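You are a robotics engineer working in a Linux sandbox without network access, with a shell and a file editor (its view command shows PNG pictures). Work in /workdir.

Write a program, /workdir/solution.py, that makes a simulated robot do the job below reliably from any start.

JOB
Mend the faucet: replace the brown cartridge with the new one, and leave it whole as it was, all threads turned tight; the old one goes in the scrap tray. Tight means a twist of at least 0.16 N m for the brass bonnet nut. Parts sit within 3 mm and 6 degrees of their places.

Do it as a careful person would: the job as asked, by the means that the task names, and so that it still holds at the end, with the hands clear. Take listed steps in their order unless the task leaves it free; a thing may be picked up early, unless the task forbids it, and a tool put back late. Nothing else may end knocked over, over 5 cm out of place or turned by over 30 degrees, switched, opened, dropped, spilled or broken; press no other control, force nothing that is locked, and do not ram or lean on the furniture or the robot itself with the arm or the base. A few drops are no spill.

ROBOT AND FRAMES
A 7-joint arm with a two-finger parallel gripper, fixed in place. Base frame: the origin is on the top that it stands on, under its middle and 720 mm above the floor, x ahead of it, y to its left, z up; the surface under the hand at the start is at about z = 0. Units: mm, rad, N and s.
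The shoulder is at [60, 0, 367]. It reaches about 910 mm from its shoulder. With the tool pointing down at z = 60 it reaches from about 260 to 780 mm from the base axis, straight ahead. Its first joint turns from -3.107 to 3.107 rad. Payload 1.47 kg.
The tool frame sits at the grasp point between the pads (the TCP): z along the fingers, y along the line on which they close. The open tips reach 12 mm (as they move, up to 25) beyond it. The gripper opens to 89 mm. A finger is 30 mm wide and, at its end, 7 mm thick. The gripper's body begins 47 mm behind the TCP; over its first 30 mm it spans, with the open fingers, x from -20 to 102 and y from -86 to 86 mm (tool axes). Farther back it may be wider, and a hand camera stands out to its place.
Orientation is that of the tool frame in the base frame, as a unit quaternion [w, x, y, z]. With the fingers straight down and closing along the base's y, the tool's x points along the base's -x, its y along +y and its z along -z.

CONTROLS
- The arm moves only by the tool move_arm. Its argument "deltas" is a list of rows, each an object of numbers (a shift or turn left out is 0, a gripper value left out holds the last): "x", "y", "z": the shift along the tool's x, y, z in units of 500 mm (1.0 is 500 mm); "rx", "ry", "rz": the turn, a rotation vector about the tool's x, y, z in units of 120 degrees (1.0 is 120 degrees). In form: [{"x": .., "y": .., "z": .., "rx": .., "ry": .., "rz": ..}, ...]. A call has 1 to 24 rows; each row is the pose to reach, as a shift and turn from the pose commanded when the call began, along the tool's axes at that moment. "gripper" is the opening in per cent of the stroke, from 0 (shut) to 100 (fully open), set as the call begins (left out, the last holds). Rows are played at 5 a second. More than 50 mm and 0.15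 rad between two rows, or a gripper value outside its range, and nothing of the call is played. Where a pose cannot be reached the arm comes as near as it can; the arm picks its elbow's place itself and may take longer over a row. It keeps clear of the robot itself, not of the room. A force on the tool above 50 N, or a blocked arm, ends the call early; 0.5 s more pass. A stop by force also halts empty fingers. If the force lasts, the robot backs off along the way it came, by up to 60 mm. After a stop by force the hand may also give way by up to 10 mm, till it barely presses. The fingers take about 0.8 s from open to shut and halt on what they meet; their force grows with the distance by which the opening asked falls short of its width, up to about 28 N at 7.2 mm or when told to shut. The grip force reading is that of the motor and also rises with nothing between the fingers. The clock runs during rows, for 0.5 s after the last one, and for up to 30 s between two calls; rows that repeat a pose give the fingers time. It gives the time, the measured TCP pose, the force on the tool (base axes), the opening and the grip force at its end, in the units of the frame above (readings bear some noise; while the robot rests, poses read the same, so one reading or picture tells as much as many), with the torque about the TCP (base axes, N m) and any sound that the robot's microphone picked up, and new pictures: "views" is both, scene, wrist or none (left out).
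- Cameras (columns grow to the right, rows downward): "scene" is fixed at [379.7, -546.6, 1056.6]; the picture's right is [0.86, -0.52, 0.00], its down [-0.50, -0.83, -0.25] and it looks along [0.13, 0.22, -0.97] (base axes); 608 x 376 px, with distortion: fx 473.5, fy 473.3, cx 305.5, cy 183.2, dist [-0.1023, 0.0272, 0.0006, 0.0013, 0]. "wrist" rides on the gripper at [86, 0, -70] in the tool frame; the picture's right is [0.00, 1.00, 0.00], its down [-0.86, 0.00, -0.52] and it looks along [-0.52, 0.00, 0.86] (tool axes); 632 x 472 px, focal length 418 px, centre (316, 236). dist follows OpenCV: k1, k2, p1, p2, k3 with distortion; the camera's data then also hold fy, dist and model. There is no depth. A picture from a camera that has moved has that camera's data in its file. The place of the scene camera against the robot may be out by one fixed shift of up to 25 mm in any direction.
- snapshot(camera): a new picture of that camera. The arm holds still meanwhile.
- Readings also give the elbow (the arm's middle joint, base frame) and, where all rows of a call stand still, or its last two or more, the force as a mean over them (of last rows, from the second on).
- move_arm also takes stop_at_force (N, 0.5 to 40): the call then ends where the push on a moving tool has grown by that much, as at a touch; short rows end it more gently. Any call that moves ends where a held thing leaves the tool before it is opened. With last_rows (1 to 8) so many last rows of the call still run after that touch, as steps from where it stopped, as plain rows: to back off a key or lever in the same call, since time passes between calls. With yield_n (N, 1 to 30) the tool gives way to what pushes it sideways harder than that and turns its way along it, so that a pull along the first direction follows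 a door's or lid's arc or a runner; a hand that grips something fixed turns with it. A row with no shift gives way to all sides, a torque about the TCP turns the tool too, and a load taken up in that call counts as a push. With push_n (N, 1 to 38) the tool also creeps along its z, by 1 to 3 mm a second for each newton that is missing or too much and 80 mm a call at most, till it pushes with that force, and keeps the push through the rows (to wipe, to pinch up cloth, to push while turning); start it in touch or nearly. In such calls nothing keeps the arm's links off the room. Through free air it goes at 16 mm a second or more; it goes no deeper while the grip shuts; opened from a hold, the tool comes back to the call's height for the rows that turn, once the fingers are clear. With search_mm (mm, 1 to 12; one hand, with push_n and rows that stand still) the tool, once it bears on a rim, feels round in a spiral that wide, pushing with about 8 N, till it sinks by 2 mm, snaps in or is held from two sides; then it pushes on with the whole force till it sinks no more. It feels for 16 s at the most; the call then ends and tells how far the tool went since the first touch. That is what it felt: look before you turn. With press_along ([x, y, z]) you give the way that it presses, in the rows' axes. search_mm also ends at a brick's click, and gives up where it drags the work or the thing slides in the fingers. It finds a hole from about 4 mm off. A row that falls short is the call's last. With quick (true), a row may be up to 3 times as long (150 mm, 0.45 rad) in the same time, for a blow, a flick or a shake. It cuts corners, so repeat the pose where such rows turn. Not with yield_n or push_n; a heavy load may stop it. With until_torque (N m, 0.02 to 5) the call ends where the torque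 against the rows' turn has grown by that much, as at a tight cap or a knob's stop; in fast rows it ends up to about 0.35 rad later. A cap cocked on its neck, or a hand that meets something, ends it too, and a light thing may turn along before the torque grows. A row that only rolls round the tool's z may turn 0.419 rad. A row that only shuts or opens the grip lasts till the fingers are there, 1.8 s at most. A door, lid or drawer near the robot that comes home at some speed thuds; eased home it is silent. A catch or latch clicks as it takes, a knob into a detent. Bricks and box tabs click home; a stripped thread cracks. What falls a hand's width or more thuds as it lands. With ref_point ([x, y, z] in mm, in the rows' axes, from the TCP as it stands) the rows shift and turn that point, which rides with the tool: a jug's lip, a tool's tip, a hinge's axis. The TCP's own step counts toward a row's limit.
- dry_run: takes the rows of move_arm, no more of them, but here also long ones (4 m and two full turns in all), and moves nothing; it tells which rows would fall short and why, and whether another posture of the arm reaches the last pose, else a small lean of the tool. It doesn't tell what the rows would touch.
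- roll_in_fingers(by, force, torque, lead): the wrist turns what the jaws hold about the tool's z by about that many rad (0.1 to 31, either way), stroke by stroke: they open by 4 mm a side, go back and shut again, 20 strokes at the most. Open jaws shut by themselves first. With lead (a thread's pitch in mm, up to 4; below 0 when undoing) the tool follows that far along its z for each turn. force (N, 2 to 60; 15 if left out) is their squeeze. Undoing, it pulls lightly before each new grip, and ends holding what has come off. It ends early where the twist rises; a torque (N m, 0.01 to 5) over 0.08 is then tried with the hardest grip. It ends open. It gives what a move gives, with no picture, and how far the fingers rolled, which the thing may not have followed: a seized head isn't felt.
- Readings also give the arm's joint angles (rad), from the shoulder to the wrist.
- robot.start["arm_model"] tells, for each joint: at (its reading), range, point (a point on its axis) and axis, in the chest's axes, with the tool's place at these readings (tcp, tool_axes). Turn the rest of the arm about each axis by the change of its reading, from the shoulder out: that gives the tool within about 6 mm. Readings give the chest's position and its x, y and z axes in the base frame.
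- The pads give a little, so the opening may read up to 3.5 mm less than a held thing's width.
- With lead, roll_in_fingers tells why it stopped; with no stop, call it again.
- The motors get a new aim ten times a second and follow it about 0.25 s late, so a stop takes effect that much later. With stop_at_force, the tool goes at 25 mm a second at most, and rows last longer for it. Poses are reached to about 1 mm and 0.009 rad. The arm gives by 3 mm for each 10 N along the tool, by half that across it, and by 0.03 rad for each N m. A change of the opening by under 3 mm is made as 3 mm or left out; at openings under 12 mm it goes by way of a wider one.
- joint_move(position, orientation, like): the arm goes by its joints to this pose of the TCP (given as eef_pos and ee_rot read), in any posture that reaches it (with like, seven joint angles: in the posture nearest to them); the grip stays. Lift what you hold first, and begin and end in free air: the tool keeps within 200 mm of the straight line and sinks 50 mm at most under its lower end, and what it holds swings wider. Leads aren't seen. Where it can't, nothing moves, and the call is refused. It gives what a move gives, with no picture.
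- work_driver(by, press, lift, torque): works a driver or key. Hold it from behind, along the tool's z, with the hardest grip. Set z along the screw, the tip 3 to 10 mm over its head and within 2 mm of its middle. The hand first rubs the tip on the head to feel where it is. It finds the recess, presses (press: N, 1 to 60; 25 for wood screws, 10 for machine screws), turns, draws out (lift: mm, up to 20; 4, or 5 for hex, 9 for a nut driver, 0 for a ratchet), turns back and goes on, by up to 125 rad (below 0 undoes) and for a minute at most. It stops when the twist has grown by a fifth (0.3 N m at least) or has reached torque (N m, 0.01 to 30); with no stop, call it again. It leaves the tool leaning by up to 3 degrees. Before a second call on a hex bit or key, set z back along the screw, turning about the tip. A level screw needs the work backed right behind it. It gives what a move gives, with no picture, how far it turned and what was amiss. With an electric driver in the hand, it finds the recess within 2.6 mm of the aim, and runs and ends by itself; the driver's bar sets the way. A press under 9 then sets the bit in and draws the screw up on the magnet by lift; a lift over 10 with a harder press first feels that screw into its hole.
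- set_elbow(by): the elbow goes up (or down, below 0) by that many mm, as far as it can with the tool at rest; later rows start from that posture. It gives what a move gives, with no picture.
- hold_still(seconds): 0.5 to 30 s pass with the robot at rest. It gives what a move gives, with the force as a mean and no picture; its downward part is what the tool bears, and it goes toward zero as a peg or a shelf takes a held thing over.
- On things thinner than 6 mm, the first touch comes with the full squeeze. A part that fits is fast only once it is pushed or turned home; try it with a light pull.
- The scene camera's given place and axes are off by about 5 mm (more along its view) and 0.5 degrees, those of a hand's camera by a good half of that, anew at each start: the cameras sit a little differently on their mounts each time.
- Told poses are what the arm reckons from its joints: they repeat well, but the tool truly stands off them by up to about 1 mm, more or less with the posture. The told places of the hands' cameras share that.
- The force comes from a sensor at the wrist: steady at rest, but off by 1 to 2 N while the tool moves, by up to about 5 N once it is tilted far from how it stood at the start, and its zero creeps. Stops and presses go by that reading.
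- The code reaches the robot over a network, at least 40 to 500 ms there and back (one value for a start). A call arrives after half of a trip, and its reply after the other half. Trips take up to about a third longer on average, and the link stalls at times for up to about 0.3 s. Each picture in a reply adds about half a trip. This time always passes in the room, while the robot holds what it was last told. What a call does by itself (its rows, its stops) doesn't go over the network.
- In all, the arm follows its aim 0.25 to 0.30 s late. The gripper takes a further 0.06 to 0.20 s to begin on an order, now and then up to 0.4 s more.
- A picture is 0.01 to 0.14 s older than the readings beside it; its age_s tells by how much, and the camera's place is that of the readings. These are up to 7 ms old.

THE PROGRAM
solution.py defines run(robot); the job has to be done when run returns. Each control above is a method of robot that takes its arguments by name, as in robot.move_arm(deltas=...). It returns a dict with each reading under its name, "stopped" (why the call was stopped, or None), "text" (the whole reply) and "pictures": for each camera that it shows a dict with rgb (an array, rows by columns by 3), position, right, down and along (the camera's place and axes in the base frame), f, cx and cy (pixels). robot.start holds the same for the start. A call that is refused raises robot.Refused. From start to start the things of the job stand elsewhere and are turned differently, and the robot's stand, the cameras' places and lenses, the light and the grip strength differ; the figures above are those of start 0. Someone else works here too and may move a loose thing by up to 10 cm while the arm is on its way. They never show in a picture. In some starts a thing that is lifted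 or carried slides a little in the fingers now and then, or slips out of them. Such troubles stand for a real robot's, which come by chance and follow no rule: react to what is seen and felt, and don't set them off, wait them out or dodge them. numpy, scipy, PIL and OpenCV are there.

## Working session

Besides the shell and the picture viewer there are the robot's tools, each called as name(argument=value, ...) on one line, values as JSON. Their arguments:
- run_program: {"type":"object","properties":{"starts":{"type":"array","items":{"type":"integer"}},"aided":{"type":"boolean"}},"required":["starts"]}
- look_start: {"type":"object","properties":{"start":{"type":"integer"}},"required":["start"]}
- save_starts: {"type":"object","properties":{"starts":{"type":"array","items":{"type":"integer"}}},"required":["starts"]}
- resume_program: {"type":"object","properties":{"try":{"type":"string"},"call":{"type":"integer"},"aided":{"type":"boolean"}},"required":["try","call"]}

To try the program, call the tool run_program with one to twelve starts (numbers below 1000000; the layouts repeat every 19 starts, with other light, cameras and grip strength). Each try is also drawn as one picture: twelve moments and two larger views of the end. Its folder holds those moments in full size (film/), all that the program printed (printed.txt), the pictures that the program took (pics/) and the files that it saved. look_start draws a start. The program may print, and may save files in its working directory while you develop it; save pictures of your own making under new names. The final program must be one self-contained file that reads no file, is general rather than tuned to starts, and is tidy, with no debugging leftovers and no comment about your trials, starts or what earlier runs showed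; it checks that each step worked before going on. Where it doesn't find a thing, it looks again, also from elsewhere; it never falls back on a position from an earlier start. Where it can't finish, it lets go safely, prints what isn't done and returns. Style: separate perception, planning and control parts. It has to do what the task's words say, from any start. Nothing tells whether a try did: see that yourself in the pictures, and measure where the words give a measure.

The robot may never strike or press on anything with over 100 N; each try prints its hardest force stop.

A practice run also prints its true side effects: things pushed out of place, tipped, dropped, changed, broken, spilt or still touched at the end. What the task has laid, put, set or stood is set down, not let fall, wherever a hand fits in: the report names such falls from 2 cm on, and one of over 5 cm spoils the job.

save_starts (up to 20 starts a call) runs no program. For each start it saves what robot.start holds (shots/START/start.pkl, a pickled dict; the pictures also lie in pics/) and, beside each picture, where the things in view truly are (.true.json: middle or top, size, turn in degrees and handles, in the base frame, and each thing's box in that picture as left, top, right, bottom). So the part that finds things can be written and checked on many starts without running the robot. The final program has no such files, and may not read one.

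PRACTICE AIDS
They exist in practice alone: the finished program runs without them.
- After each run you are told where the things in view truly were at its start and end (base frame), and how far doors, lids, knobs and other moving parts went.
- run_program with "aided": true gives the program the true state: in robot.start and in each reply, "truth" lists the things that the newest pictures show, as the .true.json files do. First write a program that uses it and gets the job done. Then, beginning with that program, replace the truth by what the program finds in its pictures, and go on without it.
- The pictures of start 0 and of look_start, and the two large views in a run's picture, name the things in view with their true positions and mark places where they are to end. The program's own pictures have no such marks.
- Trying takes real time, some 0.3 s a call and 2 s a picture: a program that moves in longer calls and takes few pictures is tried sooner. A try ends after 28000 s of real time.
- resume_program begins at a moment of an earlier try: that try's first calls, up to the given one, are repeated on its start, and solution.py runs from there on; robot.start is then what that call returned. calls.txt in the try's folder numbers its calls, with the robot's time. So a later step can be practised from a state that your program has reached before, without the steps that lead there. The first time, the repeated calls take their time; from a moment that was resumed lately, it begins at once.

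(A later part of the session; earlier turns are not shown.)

```bash
cd /workdir/dev && wc -l p*.py w.py && cat b.sh && cat p0_head.py p1_parts.py
```

```text
   86 p0_head.py
  167 p1_parts.py
  131 p2a_view.py
  192 p2b_bench.py
  111 p2c_fit.py
  122 p2d_parts.py
  264 p3_plan.py
  134 p4_arm.py
  228 p5_job.py
  320 p6_job.py
   61 w.py
 1816 total
#!/bin/bash
cd /workdir/dev; ./mk.sh p0_head.py p1_parts.py p2a_view.py p2b_bench.py p2c_fit.py p2d_parts.py p3_plan.py p4_arm.py p5_job.py p6_job.py "$@"
python -m py_compile ../solution.py && wc -l ../solution.py
"""Replace the cartridge of a faucet: take the stack apart, swap the cartridge, build it up again."""
import copy
import itertools
import math
from dataclasses import dataclass
from functools import cached_property

import cv2
import numpy as np
from scipy.optimize import least_squares
from scipy.spatial.transform import Rotation

# ======================================================================================
# Geometry helpers (mm, rad, base frame unless said otherwise)
# ======================================================================================

UP = np.array([0.0, 0.0, 1.0])


def unit(v):
    v = np.asarray(v, float)
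    return v / np.maximum(np.linalg.norm(v, axis=-1, keepdims=True), 1e-9)


def wrap(angle):
    return (angle + math.pi) % (2 * math.pi) - math.pi


def at(xy, z):
    return np.array([xy[0], xy[1], z], float)


def toward(heading):
    return np.array([math.cos(heading), math.sin(heading)])


def heading_of(v):
    return math.atan2(v[1], v[0])


def spin(vector):
    return Rotation.from_rotvec(vector).as_matrix()


def apart(a, b):
    return float(np.hypot(a[0] - b[0], a[1] - b[1]))


def hand_axes(heading, lean=0.0):
    """Fingers down, the camera's side toward `heading`; `lean` swings the tips to that side."""
    c, s = math.cos(heading), math.sin(heading)
    return np.array([[c, s, 0], [s, -c, 0], [0, 0, -1.0]]) @ spin([0, lean, 0])


def heading_and_lean(axes):
    heading = math.atan2(axes[0, 1], -axes[1, 1])
    return heading, math.atan2(axes[2, 0], -axes[2, 2])


# ======================================================================================
# The robot's dimensions
# ======================================================================================

SHOULDER = np.array([60.0, 0.0, 367.0])
FULL_STRETCH = 640.0        # from the shoulder to the wrist, with the elbow still a little bent
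HAND_LENGTH = 247.0         # from the wrist to the TCP
ROLL_LIMIT = 2.6
FULL_OPENING = 88.8
CAMERA_PLACE = np.array([86.0, 0.0, -70.0])
CAMERA_SIGHT = unit([-0.518, 0.0, 0.855])
TOP_DOWN_LEAN = 0.545       # the hand's lean at which its camera looks straight down
SIDE_GIVE = 0.2             # mm by which hand and arm give sideways for each N


def tip_reach(opening):
    """How far the finger tips stand beyond the TCP."""
    return float(np.interp(opening, [0, 15, 25, 35, 45, 55, 70, 89], [24.3, 25.2, 25.3, 24.6, 23.6, 21.8, 18.7, 12.3]))


def bearing(xy):
    return heading_of(np.asarray(xy)[:2] - SHOULDER[:2])


def radius(xy):
    return apart(xy, SHOULDER)


# ======================================================================================
# The things of the job
# ======================================================================================

MAT_Z = 12.0
MAT_HALF = np.array([150.0, 400.0])
PLATE_HALF = np.array([65.0, 75.0])
PLATE_Z = 36.0
FAUCET_BOXES = np.array([[[-27, -27, 0], [27, 27, 120]], [[-18, -18, 120], [18, 18, 148]],     # body, stem and spout,
                         [[0, -13, 20], [110, 13, 58]]], float)                                # in the plate's frame
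TRAY_HALF = np.array([65.0, 50.0])
TRAY_FLOOR_Z = 16.0
TRAY_RIM_Z = 37.0
SOCKET_Z = 103.0
COLLAR_Z = 111.0
NECK_Z = 149.4
STEM_Z = 174.4
LEVER_LENGTH = 75.0
DOTS_Z = 182.8
DOT_RADIUS = 2.3
DOTS = np.array([[4.0, -4.0, 23.0], [4.0, 4.0, 23.0]])   # red and blue, in the lever's frame


@dataclass(frozen=True)
class Shape:
    """An outline in the thing's own frame (x to its front, z up its axis)."""
    tubes: tuple = ()   # inner radius, outer radius, lower and upper height
    rims: tuple = ()    # circles: radius, height, and the middle's x and y if it is off the axis
    lines: tuple = ()   # straight edges: two ends

    def above(self, z):
        return Shape(tuple((a, b, max(low, z), high) for a, b, low, high in self.tubes if high > z + 2),
                     tuple(rim for rim in self.rims if rim[1] > z), self.lines)


def oblong(half, z, inset):
    x, y = half
    return tuple(line for s in (-1, 1) for line in (((s * x, inset - y, z), (s * x, y - inset, z)),
                                                    ((inset - x, s * y, z), (x - inset, s * y, z))))


@dataclass(frozen=True)
class Part:
    """A turned part. Heights count from its foot."""
    name: str
    height: float
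    width: float
    seat_z: float       # its foot, when it sits in the faucet
    grip_width: float
    tip_height: float   # where the finger tips go
    opening: float      # the jaws' opening around it
    colour: str
    shape: Shape

    @property
    def boxes(self):
        """The corners of boxes that enclose it."""
        r = self.width / 2
        spans = [((-r, r), (-r, r), (0, self.height))]
        if self is LEVER:
            spans.append(((r, LEVER_LENGTH), (-9, 9), (12, self.height)))
        return np.array([list(itertools.product(*span)) for span in spans], float)


CARTRIDGE = Shape(tubes=((0, 12.5, 0.4, 35.7), (0, 8, 35.7, 54), (0, 4.2, 54, 78.5)),
                  rims=((12.5, 0.4), (12.5, 8.3), (12.5, 27.5), (12.5, 30.2), (12.5, 35.7), (8, 54), (4.2, 54), (3.6, 79)))
LEVER = Part("lever", 23.0, 32.0, 160.0, 32.0, 2.5, 52.0, "plain",
             Shape(tubes=((0, 16, 1, 21), (0, 14, 21, 23)),
                   rims=((14, 23), (16, 20.8), (16, 1), (DOT_RADIUS, 23, *DOTS[0, :2]), (DOT_RADIUS, 23, *DOTS[1, :2])),
                   lines=(((20, 7.7, 21), (72, 7.7, 21)), ((20, -7.7, 21), (72, -7.7, 21)), ((75, -6, 21), (75, 6, 21)))))
DOME = Part("dome", 56.5, 50.0, 99.0, 50.0, 24.0, 70.0, "plain",
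            Shape(tubes=((23, 25, 0.3, 49), (6.8, 19, 54, 56.5)), rims=((25, 0.3), (24.2, 50.9), (6.8, 56.5))))
RING = Part("limit ring", 8.0, 28.0, 140.0, 28.0, 1.2, 44.0, "red",
            Shape(tubes=((8.6, 14, 0.5, 7.7),), rims=((14, 0.5), (13.9, 7.8), (8.5, 0.5), (8.7, 8))))
NUT = Part("bonnet nut", 37.0, 42.0, 103.0, 42.0, 13.0, 60.0, "brass",
           Shape(tubes=((17, 21, 0.8, 36), (8.8, 20, 33, 37)), rims=((21, 0.8), (17, 0), (20.85, 36.1), (8.75, 37))))
WASHER = Part("washer", 5.0, 29.0, 131.0, 29.0, 0.6, 44.0, "plain",
              Shape(tubes=((8.6, 14.5, 0.5, 4.8),), rims=((14.5, 0.5), (14.4, 4.9), (8.55, 0.6), (8.6, 5))))
OLD = Part("old cartridge", 79.0, 25.0, 95.4, 25.0, 20.0, 44.0, "plain", CARTRIDGE)
NEW = Part("new cartridge", 79.0, 25.0, 95.4, 16.0, 37.0, 40.0, "blue", CARTRIDGE)
PLATE = Shape(lines=oblong(PLATE_HALF, 0.0, 8.0))
MAT = Shape(lines=oblong(MAT_HALF - 5.0, 0.0, 10.0))


@dataclass
class Pose:
    """Where a thing is: the middle of its foot, and its own axes as columns."""
    foot: np.ndarray
    axes: np.ndarray

    def moved(self, axes, origin):
        return Pose(axes @ self.foot + origin, axes @ self.axes)

    def within(self, axes, origin):
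        return self.moved(axes.T, -axes.T @ origin)

    def point(self, height):
        return self.foot + height * self.up

    def place(self, local):
        return local @ self.axes.T + self.foot

    @property
    def front(self):
        return self.axes[:, 0]

    @property
    def up(self):
        return self.axes[:, 2]

    @property
    def tilt(self):
        return math.acos(float(np.clip(self.up[2], -1, 1)))

    @property
    def quarters(self):
        """0 if it stands, 1 if it lies on its side, 2 if it is upside down."""
        return round(self.tilt / (math.pi / 2))


def standing(xy, z, heading=0.0):
    return Pose(at(xy, z), spin(heading * UP))


@dataclass
class Slab:
    """A level rectangle; its first half size runs along `heading`."""
    middle: np.ndarray
    heading: float
    half: np.ndarray
    top: float
    rounding: float = 0.0

    @property
    def pose(self):
        return standing(self.middle, self.top, self.heading)

    def at_pose(self, pose):
        return Slab(pose.foot[:2].copy(), heading_of(pose.front), self.half, self.top, self.rounding)

    def local(self, points):
        c, s = toward(self.heading)
        return (np.asarray(points, float)[..., :2] - self.middle[:2]) @ np.array([[c, -s], [s, c]])

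    def place(self, local):
        c, s = toward(self.heading)
        return np.asarray(local, float) @ np.array([[c, s], [-s, c]]) + self.middle[:2]

    def outside(self, points):
        """Distance from the outline, seen from above; negative inside."""
        d = np.abs(self.local(points)) - self.half + self.rounding
        return np.linalg.norm(np.maximum(d, 0), axis=-1) + np.minimum(d.max(axis=-1), 0) - self.rounding

    def gap(self, points):
        side, above = self.outside(points), points[..., 2] - self.top
        return np.where((side > 0) & (above > 0), np.hypot(side, above), np.maximum(side, above))


def post(xy, size, top):
    return Slab(np.asarray(xy, float)[:2], 0.0, np.array([size, size]), top, size)


def bar(a, b, size, top):
    a, b = np.asarray(a, float)[:2], np.asarray(b, float)[:2]
    return Slab((a + b) / 2, heading_of(b - a), np.array([apart(a, b) / 2 + size, size]), top, size)
```

```bash
cd /workdir/dev && cat p3_plan.py p4_arm.py
```

```text
# ======================================================================================
# Planning: poses of the hand
# ======================================================================================

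CLEAR_Z = 105.0         # above every loose thing, wherever it may stand
HOVER_Z = 236.0         # the TCP's height for looking at the faucet
OVERVIEW = 430.0        # the camera's distance for a wide look
BACK_LEAN = -0.35       # from this lean, the hand can tip a fallen part up by a quarter turn


def hand_points(opening):
    """Points on the outside of the hand, in the tool frame."""
    tip, half = tip_reach(opening), opening / 2
    points = [[x, side * (half + out), z] for side in (-1, 1) for x in (-15, 0, 15)
              for out, z in ((0, tip), (7, tip), (0, tip - 18), (11, tip - 18), (22, tip - 35), (32, -35), (40, -50))]
    points += [[x, y, -50] for x in (-22, 0, 22) for y in (-40, -20, 0, 20, 40)]
    points += [[x, y, z] for x in (45, 65, 85, 105) for y in (-45, -22, 0, 22, 45) for z in (-47, -85)]
    points += [[118, y, z] for y in (-45, 0, 45) for z in (-75, -120)]
    points += [[50 * math.cos(a), 62 * math.sin(a), z] for z in (-85, -130, -180, -240, -300) for a in np.arange(12) * math.pi / 6]
    return np.array(points, float)


def stretch(place, axes):
    """The distance from the shoulder to the wrist at this pose of the TCP."""
    finger = axes[:, 2]
    knee = place - HAND_LENGTH * finger
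    outward = at(toward(bearing(knee)), 0)
    return np.linalg.norm(knee - 76.0 * unit(outward - finger * (outward @ finger)) - SHOULDER)


def reachable(place, axes):
    return (stretch(place, axes) < FULL_STRETCH and radius(place - HAND_LENGTH * axes[:, 2]) > 215.0
            and abs(wrap(heading_and_lean(axes)[0] - bearing(place))) < ROLL_LIMIT)


def drawn_in(place, axes):
    """The pose, brought toward the robot as far as its reach demands."""
    while stretch(place, axes) > FULL_STRETCH + 2.0 and radius(place) > 400.0:
        place = place - at(2.0 * toward(bearing(place)), 0.0)
    return place, axes


def headings(xy, step, span):
    """Headings of the hand at a place, the most natural first."""
    count = int(span / step + 1e-6)
    return [bearing(xy) + step * i for i in sorted(range(-count, count + 1), key=abs)]


def viewpoint(xy):
    """TCP and axes for a wide look at a place on the mat, or None if there is no such pose."""
    for lean in (TOP_DOWN_LEAN, 0.3, 0.75, 0.0, 0.95):
        for heading in headings(xy, 0.5, 1.5):
            axes = hand_axes(heading, lean)
            place = at(xy, MAT_Z) - axes @ (CAMERA_PLACE + OVERVIEW * CAMERA_SIGHT)
            if reachable(place, axes):
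                return at(place, max(place[2], 320.0)), axes
    return None


@dataclass
class Grip:
    place: np.ndarray
    axes: np.ndarray
    width: float
    square: bool    # straight from above on a standing part, as fitting it needs


def grip_at(part, pose, heading, lean=0.0):
    axes = hand_axes(heading, lean)
    if lean == 0.0 and pose.quarters == 0:
        return Grip(pose.point(part.tip_height) + tip_reach(part.grip_width) * UP, axes, part.grip_width, True)
    pad = pose.point(max(0.3 * part.height, min(23.0, 0.62 * part.height)))
    floor = pose.point(part.height / 2)[2] - (part.width if pose.quarters == 1 else part.height) / 2
    pad[2] = max(pad[2], floor + 1.5 + 10.0 * math.cos(lean) + 15.0 * abs(math.sin(lean)))
    return Grip(pad - (tip_reach(part.width) - 10.0) * axes[:, 2], axes, part.width, False)


def upright_lean(held):
    """The hand's lean at which a part, lying at `held` in the tool frame, is upright."""
    return math.atan2(held.up[0], -held.up[2])


def setting_down(part, held, xy, floor, heading, lean):
    """TCP and axes at which a held part just touches a level surface, with its middle over `xy`."""
    axes = hand_axes(heading, lean)
    pose = held.moved(axes, np.zeros(3))
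    lowest = min(pose.foot[2], pose.point(part.height)[2]) - part.width / 2 * math.sin(pose.tilt)
    return at(xy[:2] - pose.point(part.height / 2)[:2], floor - lowest), axes


def sweep(start, end, step, turn_step, wrist_roll=0.0):
    """Poses along a straight line, with the wrist rolling the way round that its last joint allows."""
    (p0, axes0), (p1, axes1) = start, end
    (h0, lean0), (h1, lean1) = heading_and_lean(axes0), heading_and_lean(axes1)
    turn = wrap(h1 - h0)
    if abs(turn) > 0.05:
        wound = wrap(h0 - bearing(p0) + wrist_roll) - wrist_roll
        turn = wrap(bearing(p1) - bearing(p0)) + wrap(h1 - bearing(p1)) - wound
    count = max(1, math.ceil(max(np.linalg.norm(p1 - p0) / step, math.hypot(turn, lean1 - lean0) / turn_step)))
    return [(p0 + (p1 - p0) * t, hand_axes(h0 + turn * t, lean0 + (lean1 - lean0) * t))
            for t in np.linspace(0, 1, count + 1)]


def next_peck(misses):
    """Where to try for a hole next, from the (aimed, reached) offsets at which the part stood on a rim."""
    cells = level_grid(4.0, 0.25)[:, :2]
    belief = (1 + ((cells / [1.3, 0.9]) ** 2).sum(axis=1)) ** -2.0
    for miss in misses:
        for offset, doubt in zip(miss, (0.3, 0.85)):
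            belief *= 1 - doubt * np.exp(-(np.linalg.norm(cells - offset, axis=1) / 0.65) ** 4)
    chance = np.exp(-0.5 * (np.linalg.norm(cells[:, None] - cells, axis=2) / 0.5) ** 2) @ belief
    return cells[chance.argmax()]


# ======================================================================================
# Planning: what stands where
# ======================================================================================

def footprint(part, pose):
    top = max(pose.foot[2], pose.point(part.height)[2]) + part.width / 2 * math.sin(pose.tilt)
    blocks = [bar(pose.foot, pose.point(part.height), part.width / 2, top)]
    if part is LEVER:
        blocks.append(bar(pose.foot, pose.foot + pose.front * (LEVER_LENGTH - 8), 11.0, top))
    return blocks


class Bench:
    """The known places of all things, and the poses of the hand that keep clear of them."""

    def __init__(self, mat, plate, tray):
        self.mat = mat                  # its heading points away from the instruction card
        self.plate = plate              # its heading points along the spout
        self.tray = tray
        self.stack = [OLD, WASHER, NUT, RING, DOME, LEVER]
        self.loose = {}                 # part: the pose in which it rests
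        self.ruled_out = []             # places that were not what they seemed
        self.axis_on_plate = np.zeros(2)
        self.stem_on_plate = standing((0, 0), 0.0)
        self.facing = 0.0               # the hand's heading at the faucet, against the spout's

    @property
    def axis(self):
        return self.plate.place(self.axis_on_plate)

    @property
    def work_heading(self):
        return self.plate.heading + self.facing

    def choose_facing(self):
        self.facing = 0.0 if abs(wrap(self.plate.heading - bearing(self.axis))) < 1.8 else math.pi

    def seat(self, part):
        return standing(self.axis, part.seat_z, self.plate.heading)

    def stem_at(self, z):
        stem = self.stem_on_plate.moved(self.plate.pose.axes, self.plate.pose.foot)
        return stem.point((z - stem.foot[2]) / stem.up[2])[:2]

    def floor(self, xy):
        """The height of the surface at a place."""
        for slab, z in ((self.plate, PLATE_Z), (self.tray, TRAY_FLOOR_Z), (self.mat, MAT_Z)):
            if slab.outside(xy) < 0:
                return z
        return 0.0

    def faucet(self):
        blocks = [post(self.axis, 28.0, COLLAR_Z), bar(self.axis, self.axis + 108.0 * toward(self.plate.heading), 13.0, 92.0)]
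        return blocks + [block for part in self.stack for block in footprint(part, self.seat(part))]

    def strewn(self, but=None):
        return [block for part, pose in self.loose.items() if part is not but for block in footprint(part, pose)]

    def obstacles(self, but=None):
        return [self.plate, self.tray] + self.faucet() + self.strewn(but)

    def may_show(self, part, point, eye):
        """Whether a place is on the table, free for a part, and not hidden by the faucet."""
        sight = point + np.arange(0.0, 200.0, 5.0)[:, None] * unit(eye - point)
        return (self.mat.outside(point) < 110.0 and self.surround_gap(at(point, 0.0)) > -10.0
                and all(block.gap(sight).min() > 0 for block in self.faucet())
                and all(block.outside(point) > 0 for block in self.strewn(part))
                and all(apart(point, place) > 12.0 for place in self.ruled_out))

    def surround_gap(self, points):
        """Distance to the leaning card behind the mat and to whatever stands beyond its far end."""
        local = self.mat.local(points)
        behind = -local[..., 0] - MAT_HALF[0] - 12.0
        card = np.maximum(points[..., 2] * 0.454 - behind * 0.891, points[..., 2] - 268.0)
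        far = -np.sign(self.mat.local(SHOULDER)[1]) * local[..., 1] - MAT_HALF[1]
        rim = np.maximum(5.0 - far, points[..., 2] - 62.0)
        heap = np.maximum(35.0 - far, points[..., 2] - 120.0)
        return np.minimum(card, np.minimum(rim, heap))

    def gap(self, points, blocks):
        return float(min(self.surround_gap(points).min(), *(block.gap(points).min() for block in blocks)))

    def clear_height(self, poses, points):
        """The lowest TCP height at which points of the tool frame are above everything, at all these poses."""
        swept = np.vstack([points @ axes.T + at(place, 0) for place, axes in poses])
        blocks, height = self.obstacles(), CLEAR_Z - swept[:, 2].min()
        while height < 420.0 and self.gap(swept + height * UP, blocks) < 12.0:
            height += 5.0
        return height

    def choose_grip(self, part, pose):
        """The grip on a loose part that leaves the hand most room, or None if it is out of reach."""
        blocks, hand, options = self.obstacles(part), hand_points(part.opening), []
        fallen = pose.quarters > 0 and part is not OLD
        for lean in (0.0, 0.3, 0.5, 0.65, 0.8) + (BACK_LEAN,) * fallen:
            if part is LEVER:
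                choice = [heading_of(pose.front) + self.facing]
            elif pose.quarters == 1:
                choice = [heading_of(pose.up)] + [heading_of(-pose.up)] * (lean >= 0)
            else:
                choice = headings(pose.foot, 0.2, 2.2 if lean <= 0 else 0.8)
            for heading in choice:
                grip = grip_at(part, pose, heading, lean)
                if reachable(grip.place, grip.axes):
                    room = min(self.gap(hand @ grip.axes.T + grip.place, blocks), 20.0)
                    merit = room + 3.0 * min(room - 3.0, 0) - 2.0 * abs(wrap(heading - bearing(grip.place))) - 25.0 * lean
                    options.append((merit, grip))
        return max(options, key=lambda option: option[0])[1] if options else None

    def choose_spot(self, part, held, near):
        """TCP and axes for setting a held part down on a free place of the mat, as upright as can be; or None."""
        lean = next(lean for lean in (wrap(upright_lean(held) + k * math.pi / 2) for k in (0, -1, 1, 2))
                    if -0.5 < lean < 1.35)
        blocks = self.obstacles(part) + [post(place, 25.0, 60.0) for place in self.ruled_out]
        spots = self.mat.place(grid([1, 0, 0], [0, 1, 0], (105, 345), 15.0)[:, :2])
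        free = np.min([block.outside(spots) for block in blocks], axis=0) - part.width / 2
        cost = np.linalg.norm(spots - near[:2], axis=1) + 8.0 * np.maximum(55.0 - free, 0)
        points = np.vstack([hand_points(part.opening), *held.place(part.boxes)])
        best = (math.inf, None)
        for i in np.argsort(cost):
            if cost[i] > best[0]:
                break
            if free[i] < 15.0 or not 275.0 < radius(spots[i]) < 660.0:
                continue
            for heading in headings(spots[i], 0.4, 1.6):
                place, axes = setting_down(part, held, spots[i], MAT_Z, heading, lean)
                pose = held.moved(axes, place)
                again = grip_at(part, pose, heading_of(pose.up) if pose.quarters == 1 else heading, BACK_LEAN * (pose.quarters > 0))
                if reachable(place, axes) and reachable(again.place, again.axes) and self.mat.outside(pose.place(part.boxes)).max() < -10.0:
                    cramped = max(28.0 - self.gap(points @ axes.T + place, blocks), 0)
                    total = cost[i] + 25.0 * cramped + 10.0 * abs(wrap(heading - bearing(place)))
                    best = min(best, (total, (place, axes)), key=lambda option: option[0])
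        return best[1]

    def choose_tray_spot(self, held):
        """TCP and axes for setting the old cartridge down in the tray, or None if that is out of reach."""
        level = (upright_lean(held) + 0.6) % (math.pi / 2) - 0.6
        lying = abs(level - upright_lean(held)) > 1.0
        blocks, hand, options = self.faucet() + self.strewn(OLD), hand_points(OLD.opening), []
        along = [self.tray.heading, self.tray.heading + math.pi]
        for more, inward in ((0.0, 0.0), (0.0, 15.0), (0.15, 15.0), (0.3, 10.0), (0.45, 0.0), (0.6, 0.0)):
            xy = self.tray.middle - inward * toward(bearing(self.tray.middle))
            for heading in along if lying else headings(xy, 0.4, 1.6):
                place, axes = setting_down(OLD, held, xy, TRAY_FLOOR_Z, heading, level + more)
                if reachable(place, axes):
                    room = min(self.gap(hand @ axes.T + place, blocks), 20.0)
                    options.append((room - 2.0 * abs(wrap(heading - bearing(place))) - 40.0 * more - 0.1 * inward, place, axes))
        return max(options, key=lambda option: option[0])[1:] if options else None


# ======================================================================================
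# Control: the arm
# ======================================================================================

class Mishap(Exception):
    """A step has failed; a fresh look and another try may mend that."""


def need(thing, complaint):
    if thing is None or (isinstance(thing, (bool, np.bool_)) and not thing):
        raise Mishap(complaint)
    return thing


class Arm:
    """Moves in base-frame poses, and keeps track of the pose that was commanded."""

    def __init__(self, robot):
        self.robot = robot
        self.read(robot.start)
        self.resync()
        camera = View(robot.start["pictures"]["wrist"])
        self.camera = Pose(camera.place, camera.axes).within(self.axes, self.place)
        self.mounting = np.zeros(6)

    def read(self, reply):
        self.place = np.array(reply["eef_pos"], float)
        w, x, y, z = reply["ee_rot"]
        self.axes = Rotation.from_quat([x, y, z, w]).as_matrix()
        self.opening = float(reply["width"])
        self.wrist_roll = float(reply["joint angles"][6])
        self.elbow = np.array(reply["elbow"], float)
        self.force = np.array(reply.get("mean force", reply["contact_force"]), float)
        self.stopped = reply.get("stopped") or ""
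        self.heard = str(reply.get("heard") or "")

    def resync(self):
        """Take the measured pose for the commanded one, which is not known after some calls."""
        self.aim, self.aim_axes, self.readings = self.place.copy(), self.axes.copy(), 0

    def learn(self):
        """Blend a reading taken in free air into the estimate of the commanded pose."""
        self.readings += 1
        gain = max(1.0 / self.readings, 0.25)
        self.aim = self.aim + gain * (self.place - self.aim)
        self.aim_axes = spin(gain * Rotation.from_matrix(self.axes @ self.aim_axes.T).as_rotvec()) @ self.aim_axes

    def look(self):
        picture = self.robot.snapshot(camera="wrist")["pictures"]["wrist"]
        told = View(picture)
        axes = told.axes @ self.camera.axes.T
        return View(picture, (told.place - axes @ self.camera.foot, axes, self.opening), self.mounting)

    def row(self, place, axes):
        shift = self.aim_axes.T @ (place - self.aim) / 500.0
        turn = Rotation.from_matrix(self.aim_axes.T @ axes).as_rotvec() / math.radians(120)
        return dict(zip(("x", "y", "z", "rx", "ry", "rz"), map(float, [*shift, *turn])))

    def play(self, poses, opening=None, **options):
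        """Run through poses; True if a touch that was asked for ended them early."""
        if opening is not None:
            options["gripper"] = float(np.clip(100.0 * opening / FULL_OPENING, 0, 100))
        for first in range(0, len(poses), 24):
            batch = poses[first:first + 24]
            self.read(self.robot.move_arm(deltas=[self.row(*pose) for pose in batch], **options))
            options.pop("gripper", None)
            if "as much as was asked" in self.stopped:
                way = unit(batch[-1][0] - self.aim)
                self.aim = self.aim + way * ((self.place - self.aim) @ way)
                return True
            self.aim, self.aim_axes = batch[-1]
            if self.stopped or np.linalg.norm(self.place - self.aim) > 7.0 + 0.4 * np.linalg.norm(self.force):
                self.resync()
                raise Mishap(self.stopped or "the arm fell short")
        return False

    def move(self, *goals, opening=None):
        """Go through free air, pausing at each goal."""
        poses, start, roll = [], (self.aim, self.aim_axes), self.wrist_roll
        for goal in goals:
            if np.linalg.norm(goal[0] - start[0]) > 0.3 or not np.allclose(goal[1], start[1], atol=0.006):
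                leg = sweep(start, goal, 45.0, 0.14, roll)[1:]
                poses += leg + leg[-1:]
                if abs(wrap(heading_and_lean(goal[1])[0] - heading_and_lean(start[1])[0])) > 0.05:
                    roll = 0.0
                start = goal
        if opening is not None and abs(opening - self.opening) > 1.5:
            poses += [start] * (3 - len(poses))
        if poses:
            self.play(poses, opening)
            self.learn()

    def raise_elbow(self):
        """Bring the elbow back up if it has swung out to a side, where it could touch things."""
        wrist = self.place - HAND_LENGTH * self.axes[:, 2]
        if abs((self.elbow - SHOULDER)[:2] @ toward(bearing(wrist) + math.pi / 2)) > 75.0:
            self.read(self.robot.set_elbow(by=300.0))

    def shift(self, by, step=45.0, rest=0, **options):
        """Move in a straight line, with the hand's axes just as they are."""
        by = np.asarray(by, float)
        count = max(1, math.ceil(np.linalg.norm(by) / step))
        poses = [(self.aim + by * (i + 1) / count, self.aim_axes) for i in range(count)]
        return self.play(poses + poses[-1:] * rest, **options)

    def wait(self, seconds, **options):
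        self.shift([0, 0, 0], rest=round(5 * seconds), **options)

    def jaws(self, opening):
        self.wait(0.4 * (opening > 0), opening=opening)

    def sink(self, z, step, force=3.0):
        """Go down to a height unless something pushes back first; True at a touch."""
        return self.aim[2] > z and self.shift((z - self.aim[2]) * UP, step=step, stop_at_force=force)

    def strain(self, step, limit):
        """Push down or pull up in short steps without side load, up to a force; yields how far each step got."""
        anchor = self.place[:2].copy()
        for _ in range(18):
            before = self.place[2]
            aside = 0.6 * (anchor - self.place[:2] + SIDE_GIVE * self.force[:2])
            if abs(self.force[2]) > limit:
                return
            self.shift(at(aside, step), rest=2)
            yield abs(self.place[2] - before)

    def roll(self, **options):
        """Turn what is in the jaws; gives the angle."""
        reply = self.robot.roll_in_fingers(**options)
        self.read(reply)
        self.resync()
        return abs(float(reply.get("fingers rolled", 0.0)))
```

```bash
cd /workdir/dev && cat p5_job.py
```

```text
# ======================================================================================
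# Control: looking, carrying and setting down
# ======================================================================================

class Handler:
    """Finds things, takes them and puts them down, and keeps the bench's record true."""

    def __init__(self, robot):
        self.robot = robot
        self.arm = Arm(robot)
        self.bench = None
        self.part = None                # what is in the hand,
        self.held = None                # its pose in the tool frame
        self.gripped = 0.0              # and the opening on it
        self.last_seen = {}

    @property
    def load(self):
        """Boxes around the held part, in the tool frame."""
        return self.held.place(self.part.boxes) if self.part else []

    @property
    def carried(self):
        return self.held.moved(self.arm.axes, self.arm.place)

    def check_hold(self):
        if self.part and self.arm.opening < self.gripped - 3.0:
            raise Mishap("it slipped out of the fingers")

    def go(self, *goals, opening=None):
        self.arm.move(*goals, opening=opening)
        self.check_hold()

    def cross(self, place, axes, opening=None):
        """Go over everything to a pose, or to the lowest clear height above it."""
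        arm = self.arm
        start = (arm.aim, arm.aim_axes)
        end, height = place[2], max(place[2], arm.aim[2])
        if self.bench:
            points = np.vstack([hand_points(max(arm.opening, opening or 0.0)), *self.load])
            end = max(end, self.bench.clear_height([(place, axes)], points))
            height = max(end, self.bench.clear_height(sweep(start, (place, axes), 20.0, 0.2, arm.wrist_roll), points))
        goals = [(at(arm.aim, max(height, arm.aim[2])), arm.aim_axes), (at(place, height), axes), (at(place, end), axes)]
        arm.raise_elbow()
        self.go(*(drawn_in(*goal) for goal in goals), opening=opening)
        arm.raise_elbow()

    def rise(self):
        """Go straight up until hand and load are clear of everything."""
        arm = self.arm
        height = self.bench.clear_height([(arm.aim, arm.aim_axes)], np.vstack([hand_points(arm.opening), *self.load]))
        if height > arm.aim[2]:
            arm.shift(drawn_in(at(arm.aim, height), arm.aim_axes)[0] - arm.aim, step=22.0, rest=1)
            self.check_hold()

    def overviews(self, places):
        """Wide looks at those of the places that the camera can get over."""
        for pose in filter(None, map(viewpoint, places)):
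            self.cross(*pose)
            yield self.arm.look().past(self.load)

    def around(self, xy, distance):
        return [xy[:2] + distance * toward(self.bench.mat.heading + turn) for turn in np.array([1, 3, 5, 7]) * math.pi / 4]

    def find_faucet(self):
        """Look for the faucet again after it has been moved."""
        bench, views = self.bench, []
        for view in self.overviews([bench.axis] + self.around(bench.axis, 120.0)):
            views.append(view)
            plate = find_plate(views, bench.mat)
            if plate and any(match(PLATE, refine(PLATE, plate.pose, [seen], [4, 4, 0, 0, 0, 0.04]), seen) > 0.4 for seen in views):
                plate.heading += math.pi * (abs(wrap(plate.heading - bench.plate.heading)) > math.pi / 2)
                bench.plate = plate.at_pose(refine(PLATE, plate.pose, views, [4, 4, 0, 0, 0, 0.04]))
                return
        raise Mishap("the faucet is not to be seen")

    def find_tray(self):
        bench, views = self.bench, []
        for view in self.overviews([bench.tray.middle] + self.around(bench.tray.middle, 120.0)):
            views.append(view)
            tray = find_tray(views, bench.tray.middle, 200.0)
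            if tray:
                bench.tray = tray
                return view
        raise Mishap("the tray is not to be seen")

    def visit(self, opening=None):
        """Hover over the faucet and bring its place up to date; gives the picture."""
        bench = self.bench
        for _ in range(4):
            self.cross(at(bench.axis, HOVER_Z), hand_axes(bench.work_heading), opening)
            view = self.arm.look()
            plate = follow_plate(view.past(self.load), bench.plate)
            if plate is None:
                self.find_faucet()
                continue
            moved = apart(plate.middle, bench.plate.middle)
            if self.part is None or moved > 1.5:
                bench.plate = plate
            if moved < 4.0:
                return view
        raise Mishap("the faucet's place stays unclear")

    def locate(self, part):
        """Find a part that is not where it should be: on the faucet, or anywhere on the table."""
        bench = self.bench
        near = self.last_seen.get(part, bench.mat.middle)
        stations = [bench.mat.place([x, y]) for x in (50.0, -50.0) for y in (-280.0, -95.0, 95.0, 280.0)]
        places = [near] + self.around(near, 110.0) + sorted(stations, key=lambda station: apart(station, near))
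        for count, view in enumerate(self.overviews(places)):
            pose = search(part, view, bench)
            if pose:
                bench.loose[part] = pose
                return
            if count == 0 and find_on_axis(part, bench.seat(part), self.visit(), 45.0, 4.0)[1] > 0.45:
                break
        else:
            need(apart(near, bench.axis) < 60.0, "it is not to be seen")
        bench.stack.append(part)

    def follow(self, view):
        """Note if the held part has slid or swung in the fingers; gives the slide."""
        place, axes, _ = view.hand
        before = self.held.moved(axes, place)
        after, _ = follow_in_hand(self.part, before, view)
        slide = before.foot[2] - after.foot[2]
        if abs(slide) > 2.2 or before.up @ after.up < math.cos(0.05):
            self.held = after.within(axes, place)
            return slide
        return 0.0

    def close_on(self, part, pose, grip):
        """Come down around a part and grip it."""
        arm = self.arm
        self.go((at(grip.place, arm.aim[2]), grip.axes))
        self.last_seen[part] = pose.foot
        need(not arm.sink(grip.place[2], 4.8, force=5.0), "the fingers met something on their way down")
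        arm.jaws(0.0)
        need(-2.5 < arm.opening - grip.width < 2.0, f"the jaws shut to {arm.opening:.0f} mm, not on it")
        if part is not LEVER and pose.quarters == 0:
            pose = standing(pose.foot, pose.foot[2], heading_and_lean(arm.axes)[0])
        self.part, self.held, self.gripped = part, pose.within(arm.axes, arm.place), arm.opening
        self.held.foot[1] = 0.0
        self.forget(part)
        view = arm.look()
        place, axes, _ = view.hand
        centred, score = centre_in_hand(part, self.held.moved(axes, place), view)
        if score > 0.4:
            self.held = centred.within(axes, place)

    def forget(self, part):
        self.bench.loose.pop(part, None)
        if part in self.bench.stack:
            self.bench.stack.remove(part)

    def release(self):
        part, self.part = self.part, None
        self.last_seen[part] = self.held.moved(self.arm.axes, self.arm.place).foot
        self.arm.jaws(part.opening)

    def pick(self, part):
        """Take a loose part from where it rests; tells whether the grip is square."""
        bench = self.bench
        for _ in range(4):
            guess = bench.loose[part]
            planned = need(bench.choose_grip(part, guess), "it is out of reach")
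            self.last_seen[part] = guess.foot
            self.cross(planned.place, planned.axes, part.opening)
            pose = find_resting(part, guess, self.arm.look())
            if pose is None:
                self.forget(part)
                bench.ruled_out.append(guess.point(part.height / 2))
                raise Mishap("it is not where it was")
            bench.loose[part] = pose
            heading, lean = heading_and_lean(planned.axes)
            turn = wrap(heading_of(pose.front) - heading_of(guess.front)) if part is LEVER else 0.0
            if pose.quarters == 1:
                turn = wrap(heading_of(pose.up) - heading_of(guess.up))
            if apart(pose.foot, guess.foot) < 5.0:
                break
        grip = grip_at(part, pose, heading + turn, round(lean, 6))
        self.close_on(part, pose, grip)
        self.rise()
        return grip.square

    def set_down(self, place, axes, floor):
        """Lower the held part by touch, let go, and see how it rests."""
        arm, part, bench = self.arm, self.part, self.bench
        self.go((at(place, arm.aim[2]), axes))
        touched = arm.sink(place[2] + 8.0, 4.8) or arm.sink(place[2] - 8.0, 2.5)
        self.check_hold()
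        pose, height = self.carried, arm.place[2] - place[2]
        if height > 12.0:
            bench.ruled_out.append(pose.foot)
            raise Mishap("something is in its way")
        need(touched, "it found nothing to stand on")
        self.release()
        level = spin(unit(np.cross(UP, pose.up)) * (pose.quarters * math.pi / 2 - pose.tilt))
        middle = at(pose.point(part.height / 2), floor + (part.width if pose.quarters == 1 else part.height) / 2)
        guess = Pose(middle + np.clip(0.6 * height, -0.8, 0.8) * UP - level @ pose.up * part.height / 2, level @ pose.axes)
        bench.loose[part] = guess
        self.rise()
        self.forget(part)
        bench.loose[part] = need(find_resting(part, guess, arm.look()), "it did not stay as it was put")

    def park(self):
        """Put the held part on a free place of the mat."""
        near = self.arm.place
        self.cross(*need(self.bench.choose_spot(self.part, self.held, near), "there is no free place for it"))
        self.follow(self.arm.look())
        place, axes = need(self.bench.choose_spot(self.part, self.held, self.carried.point(self.part.height / 2)),
                           "there is no free place for it")
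        self.cross(place, axes)
        self.set_down(place, axes, MAT_Z)

    def recover(self, part):
        """After a mishap: get clear, and settle where the part is."""
        arm = self.arm
        arm.wait(1.0)
        if self.part and arm.opening < self.gripped - 3.0:
            self.last_seen[self.part], self.part = self.carried.foot, None
        if self.part is None:
            arm.jaws(max(part.opening, min(arm.opening + 12.0, FULL_OPENING)))
            self.rise()
            if part not in self.bench.stack and part not in self.bench.loose:
                self.locate(part)
```

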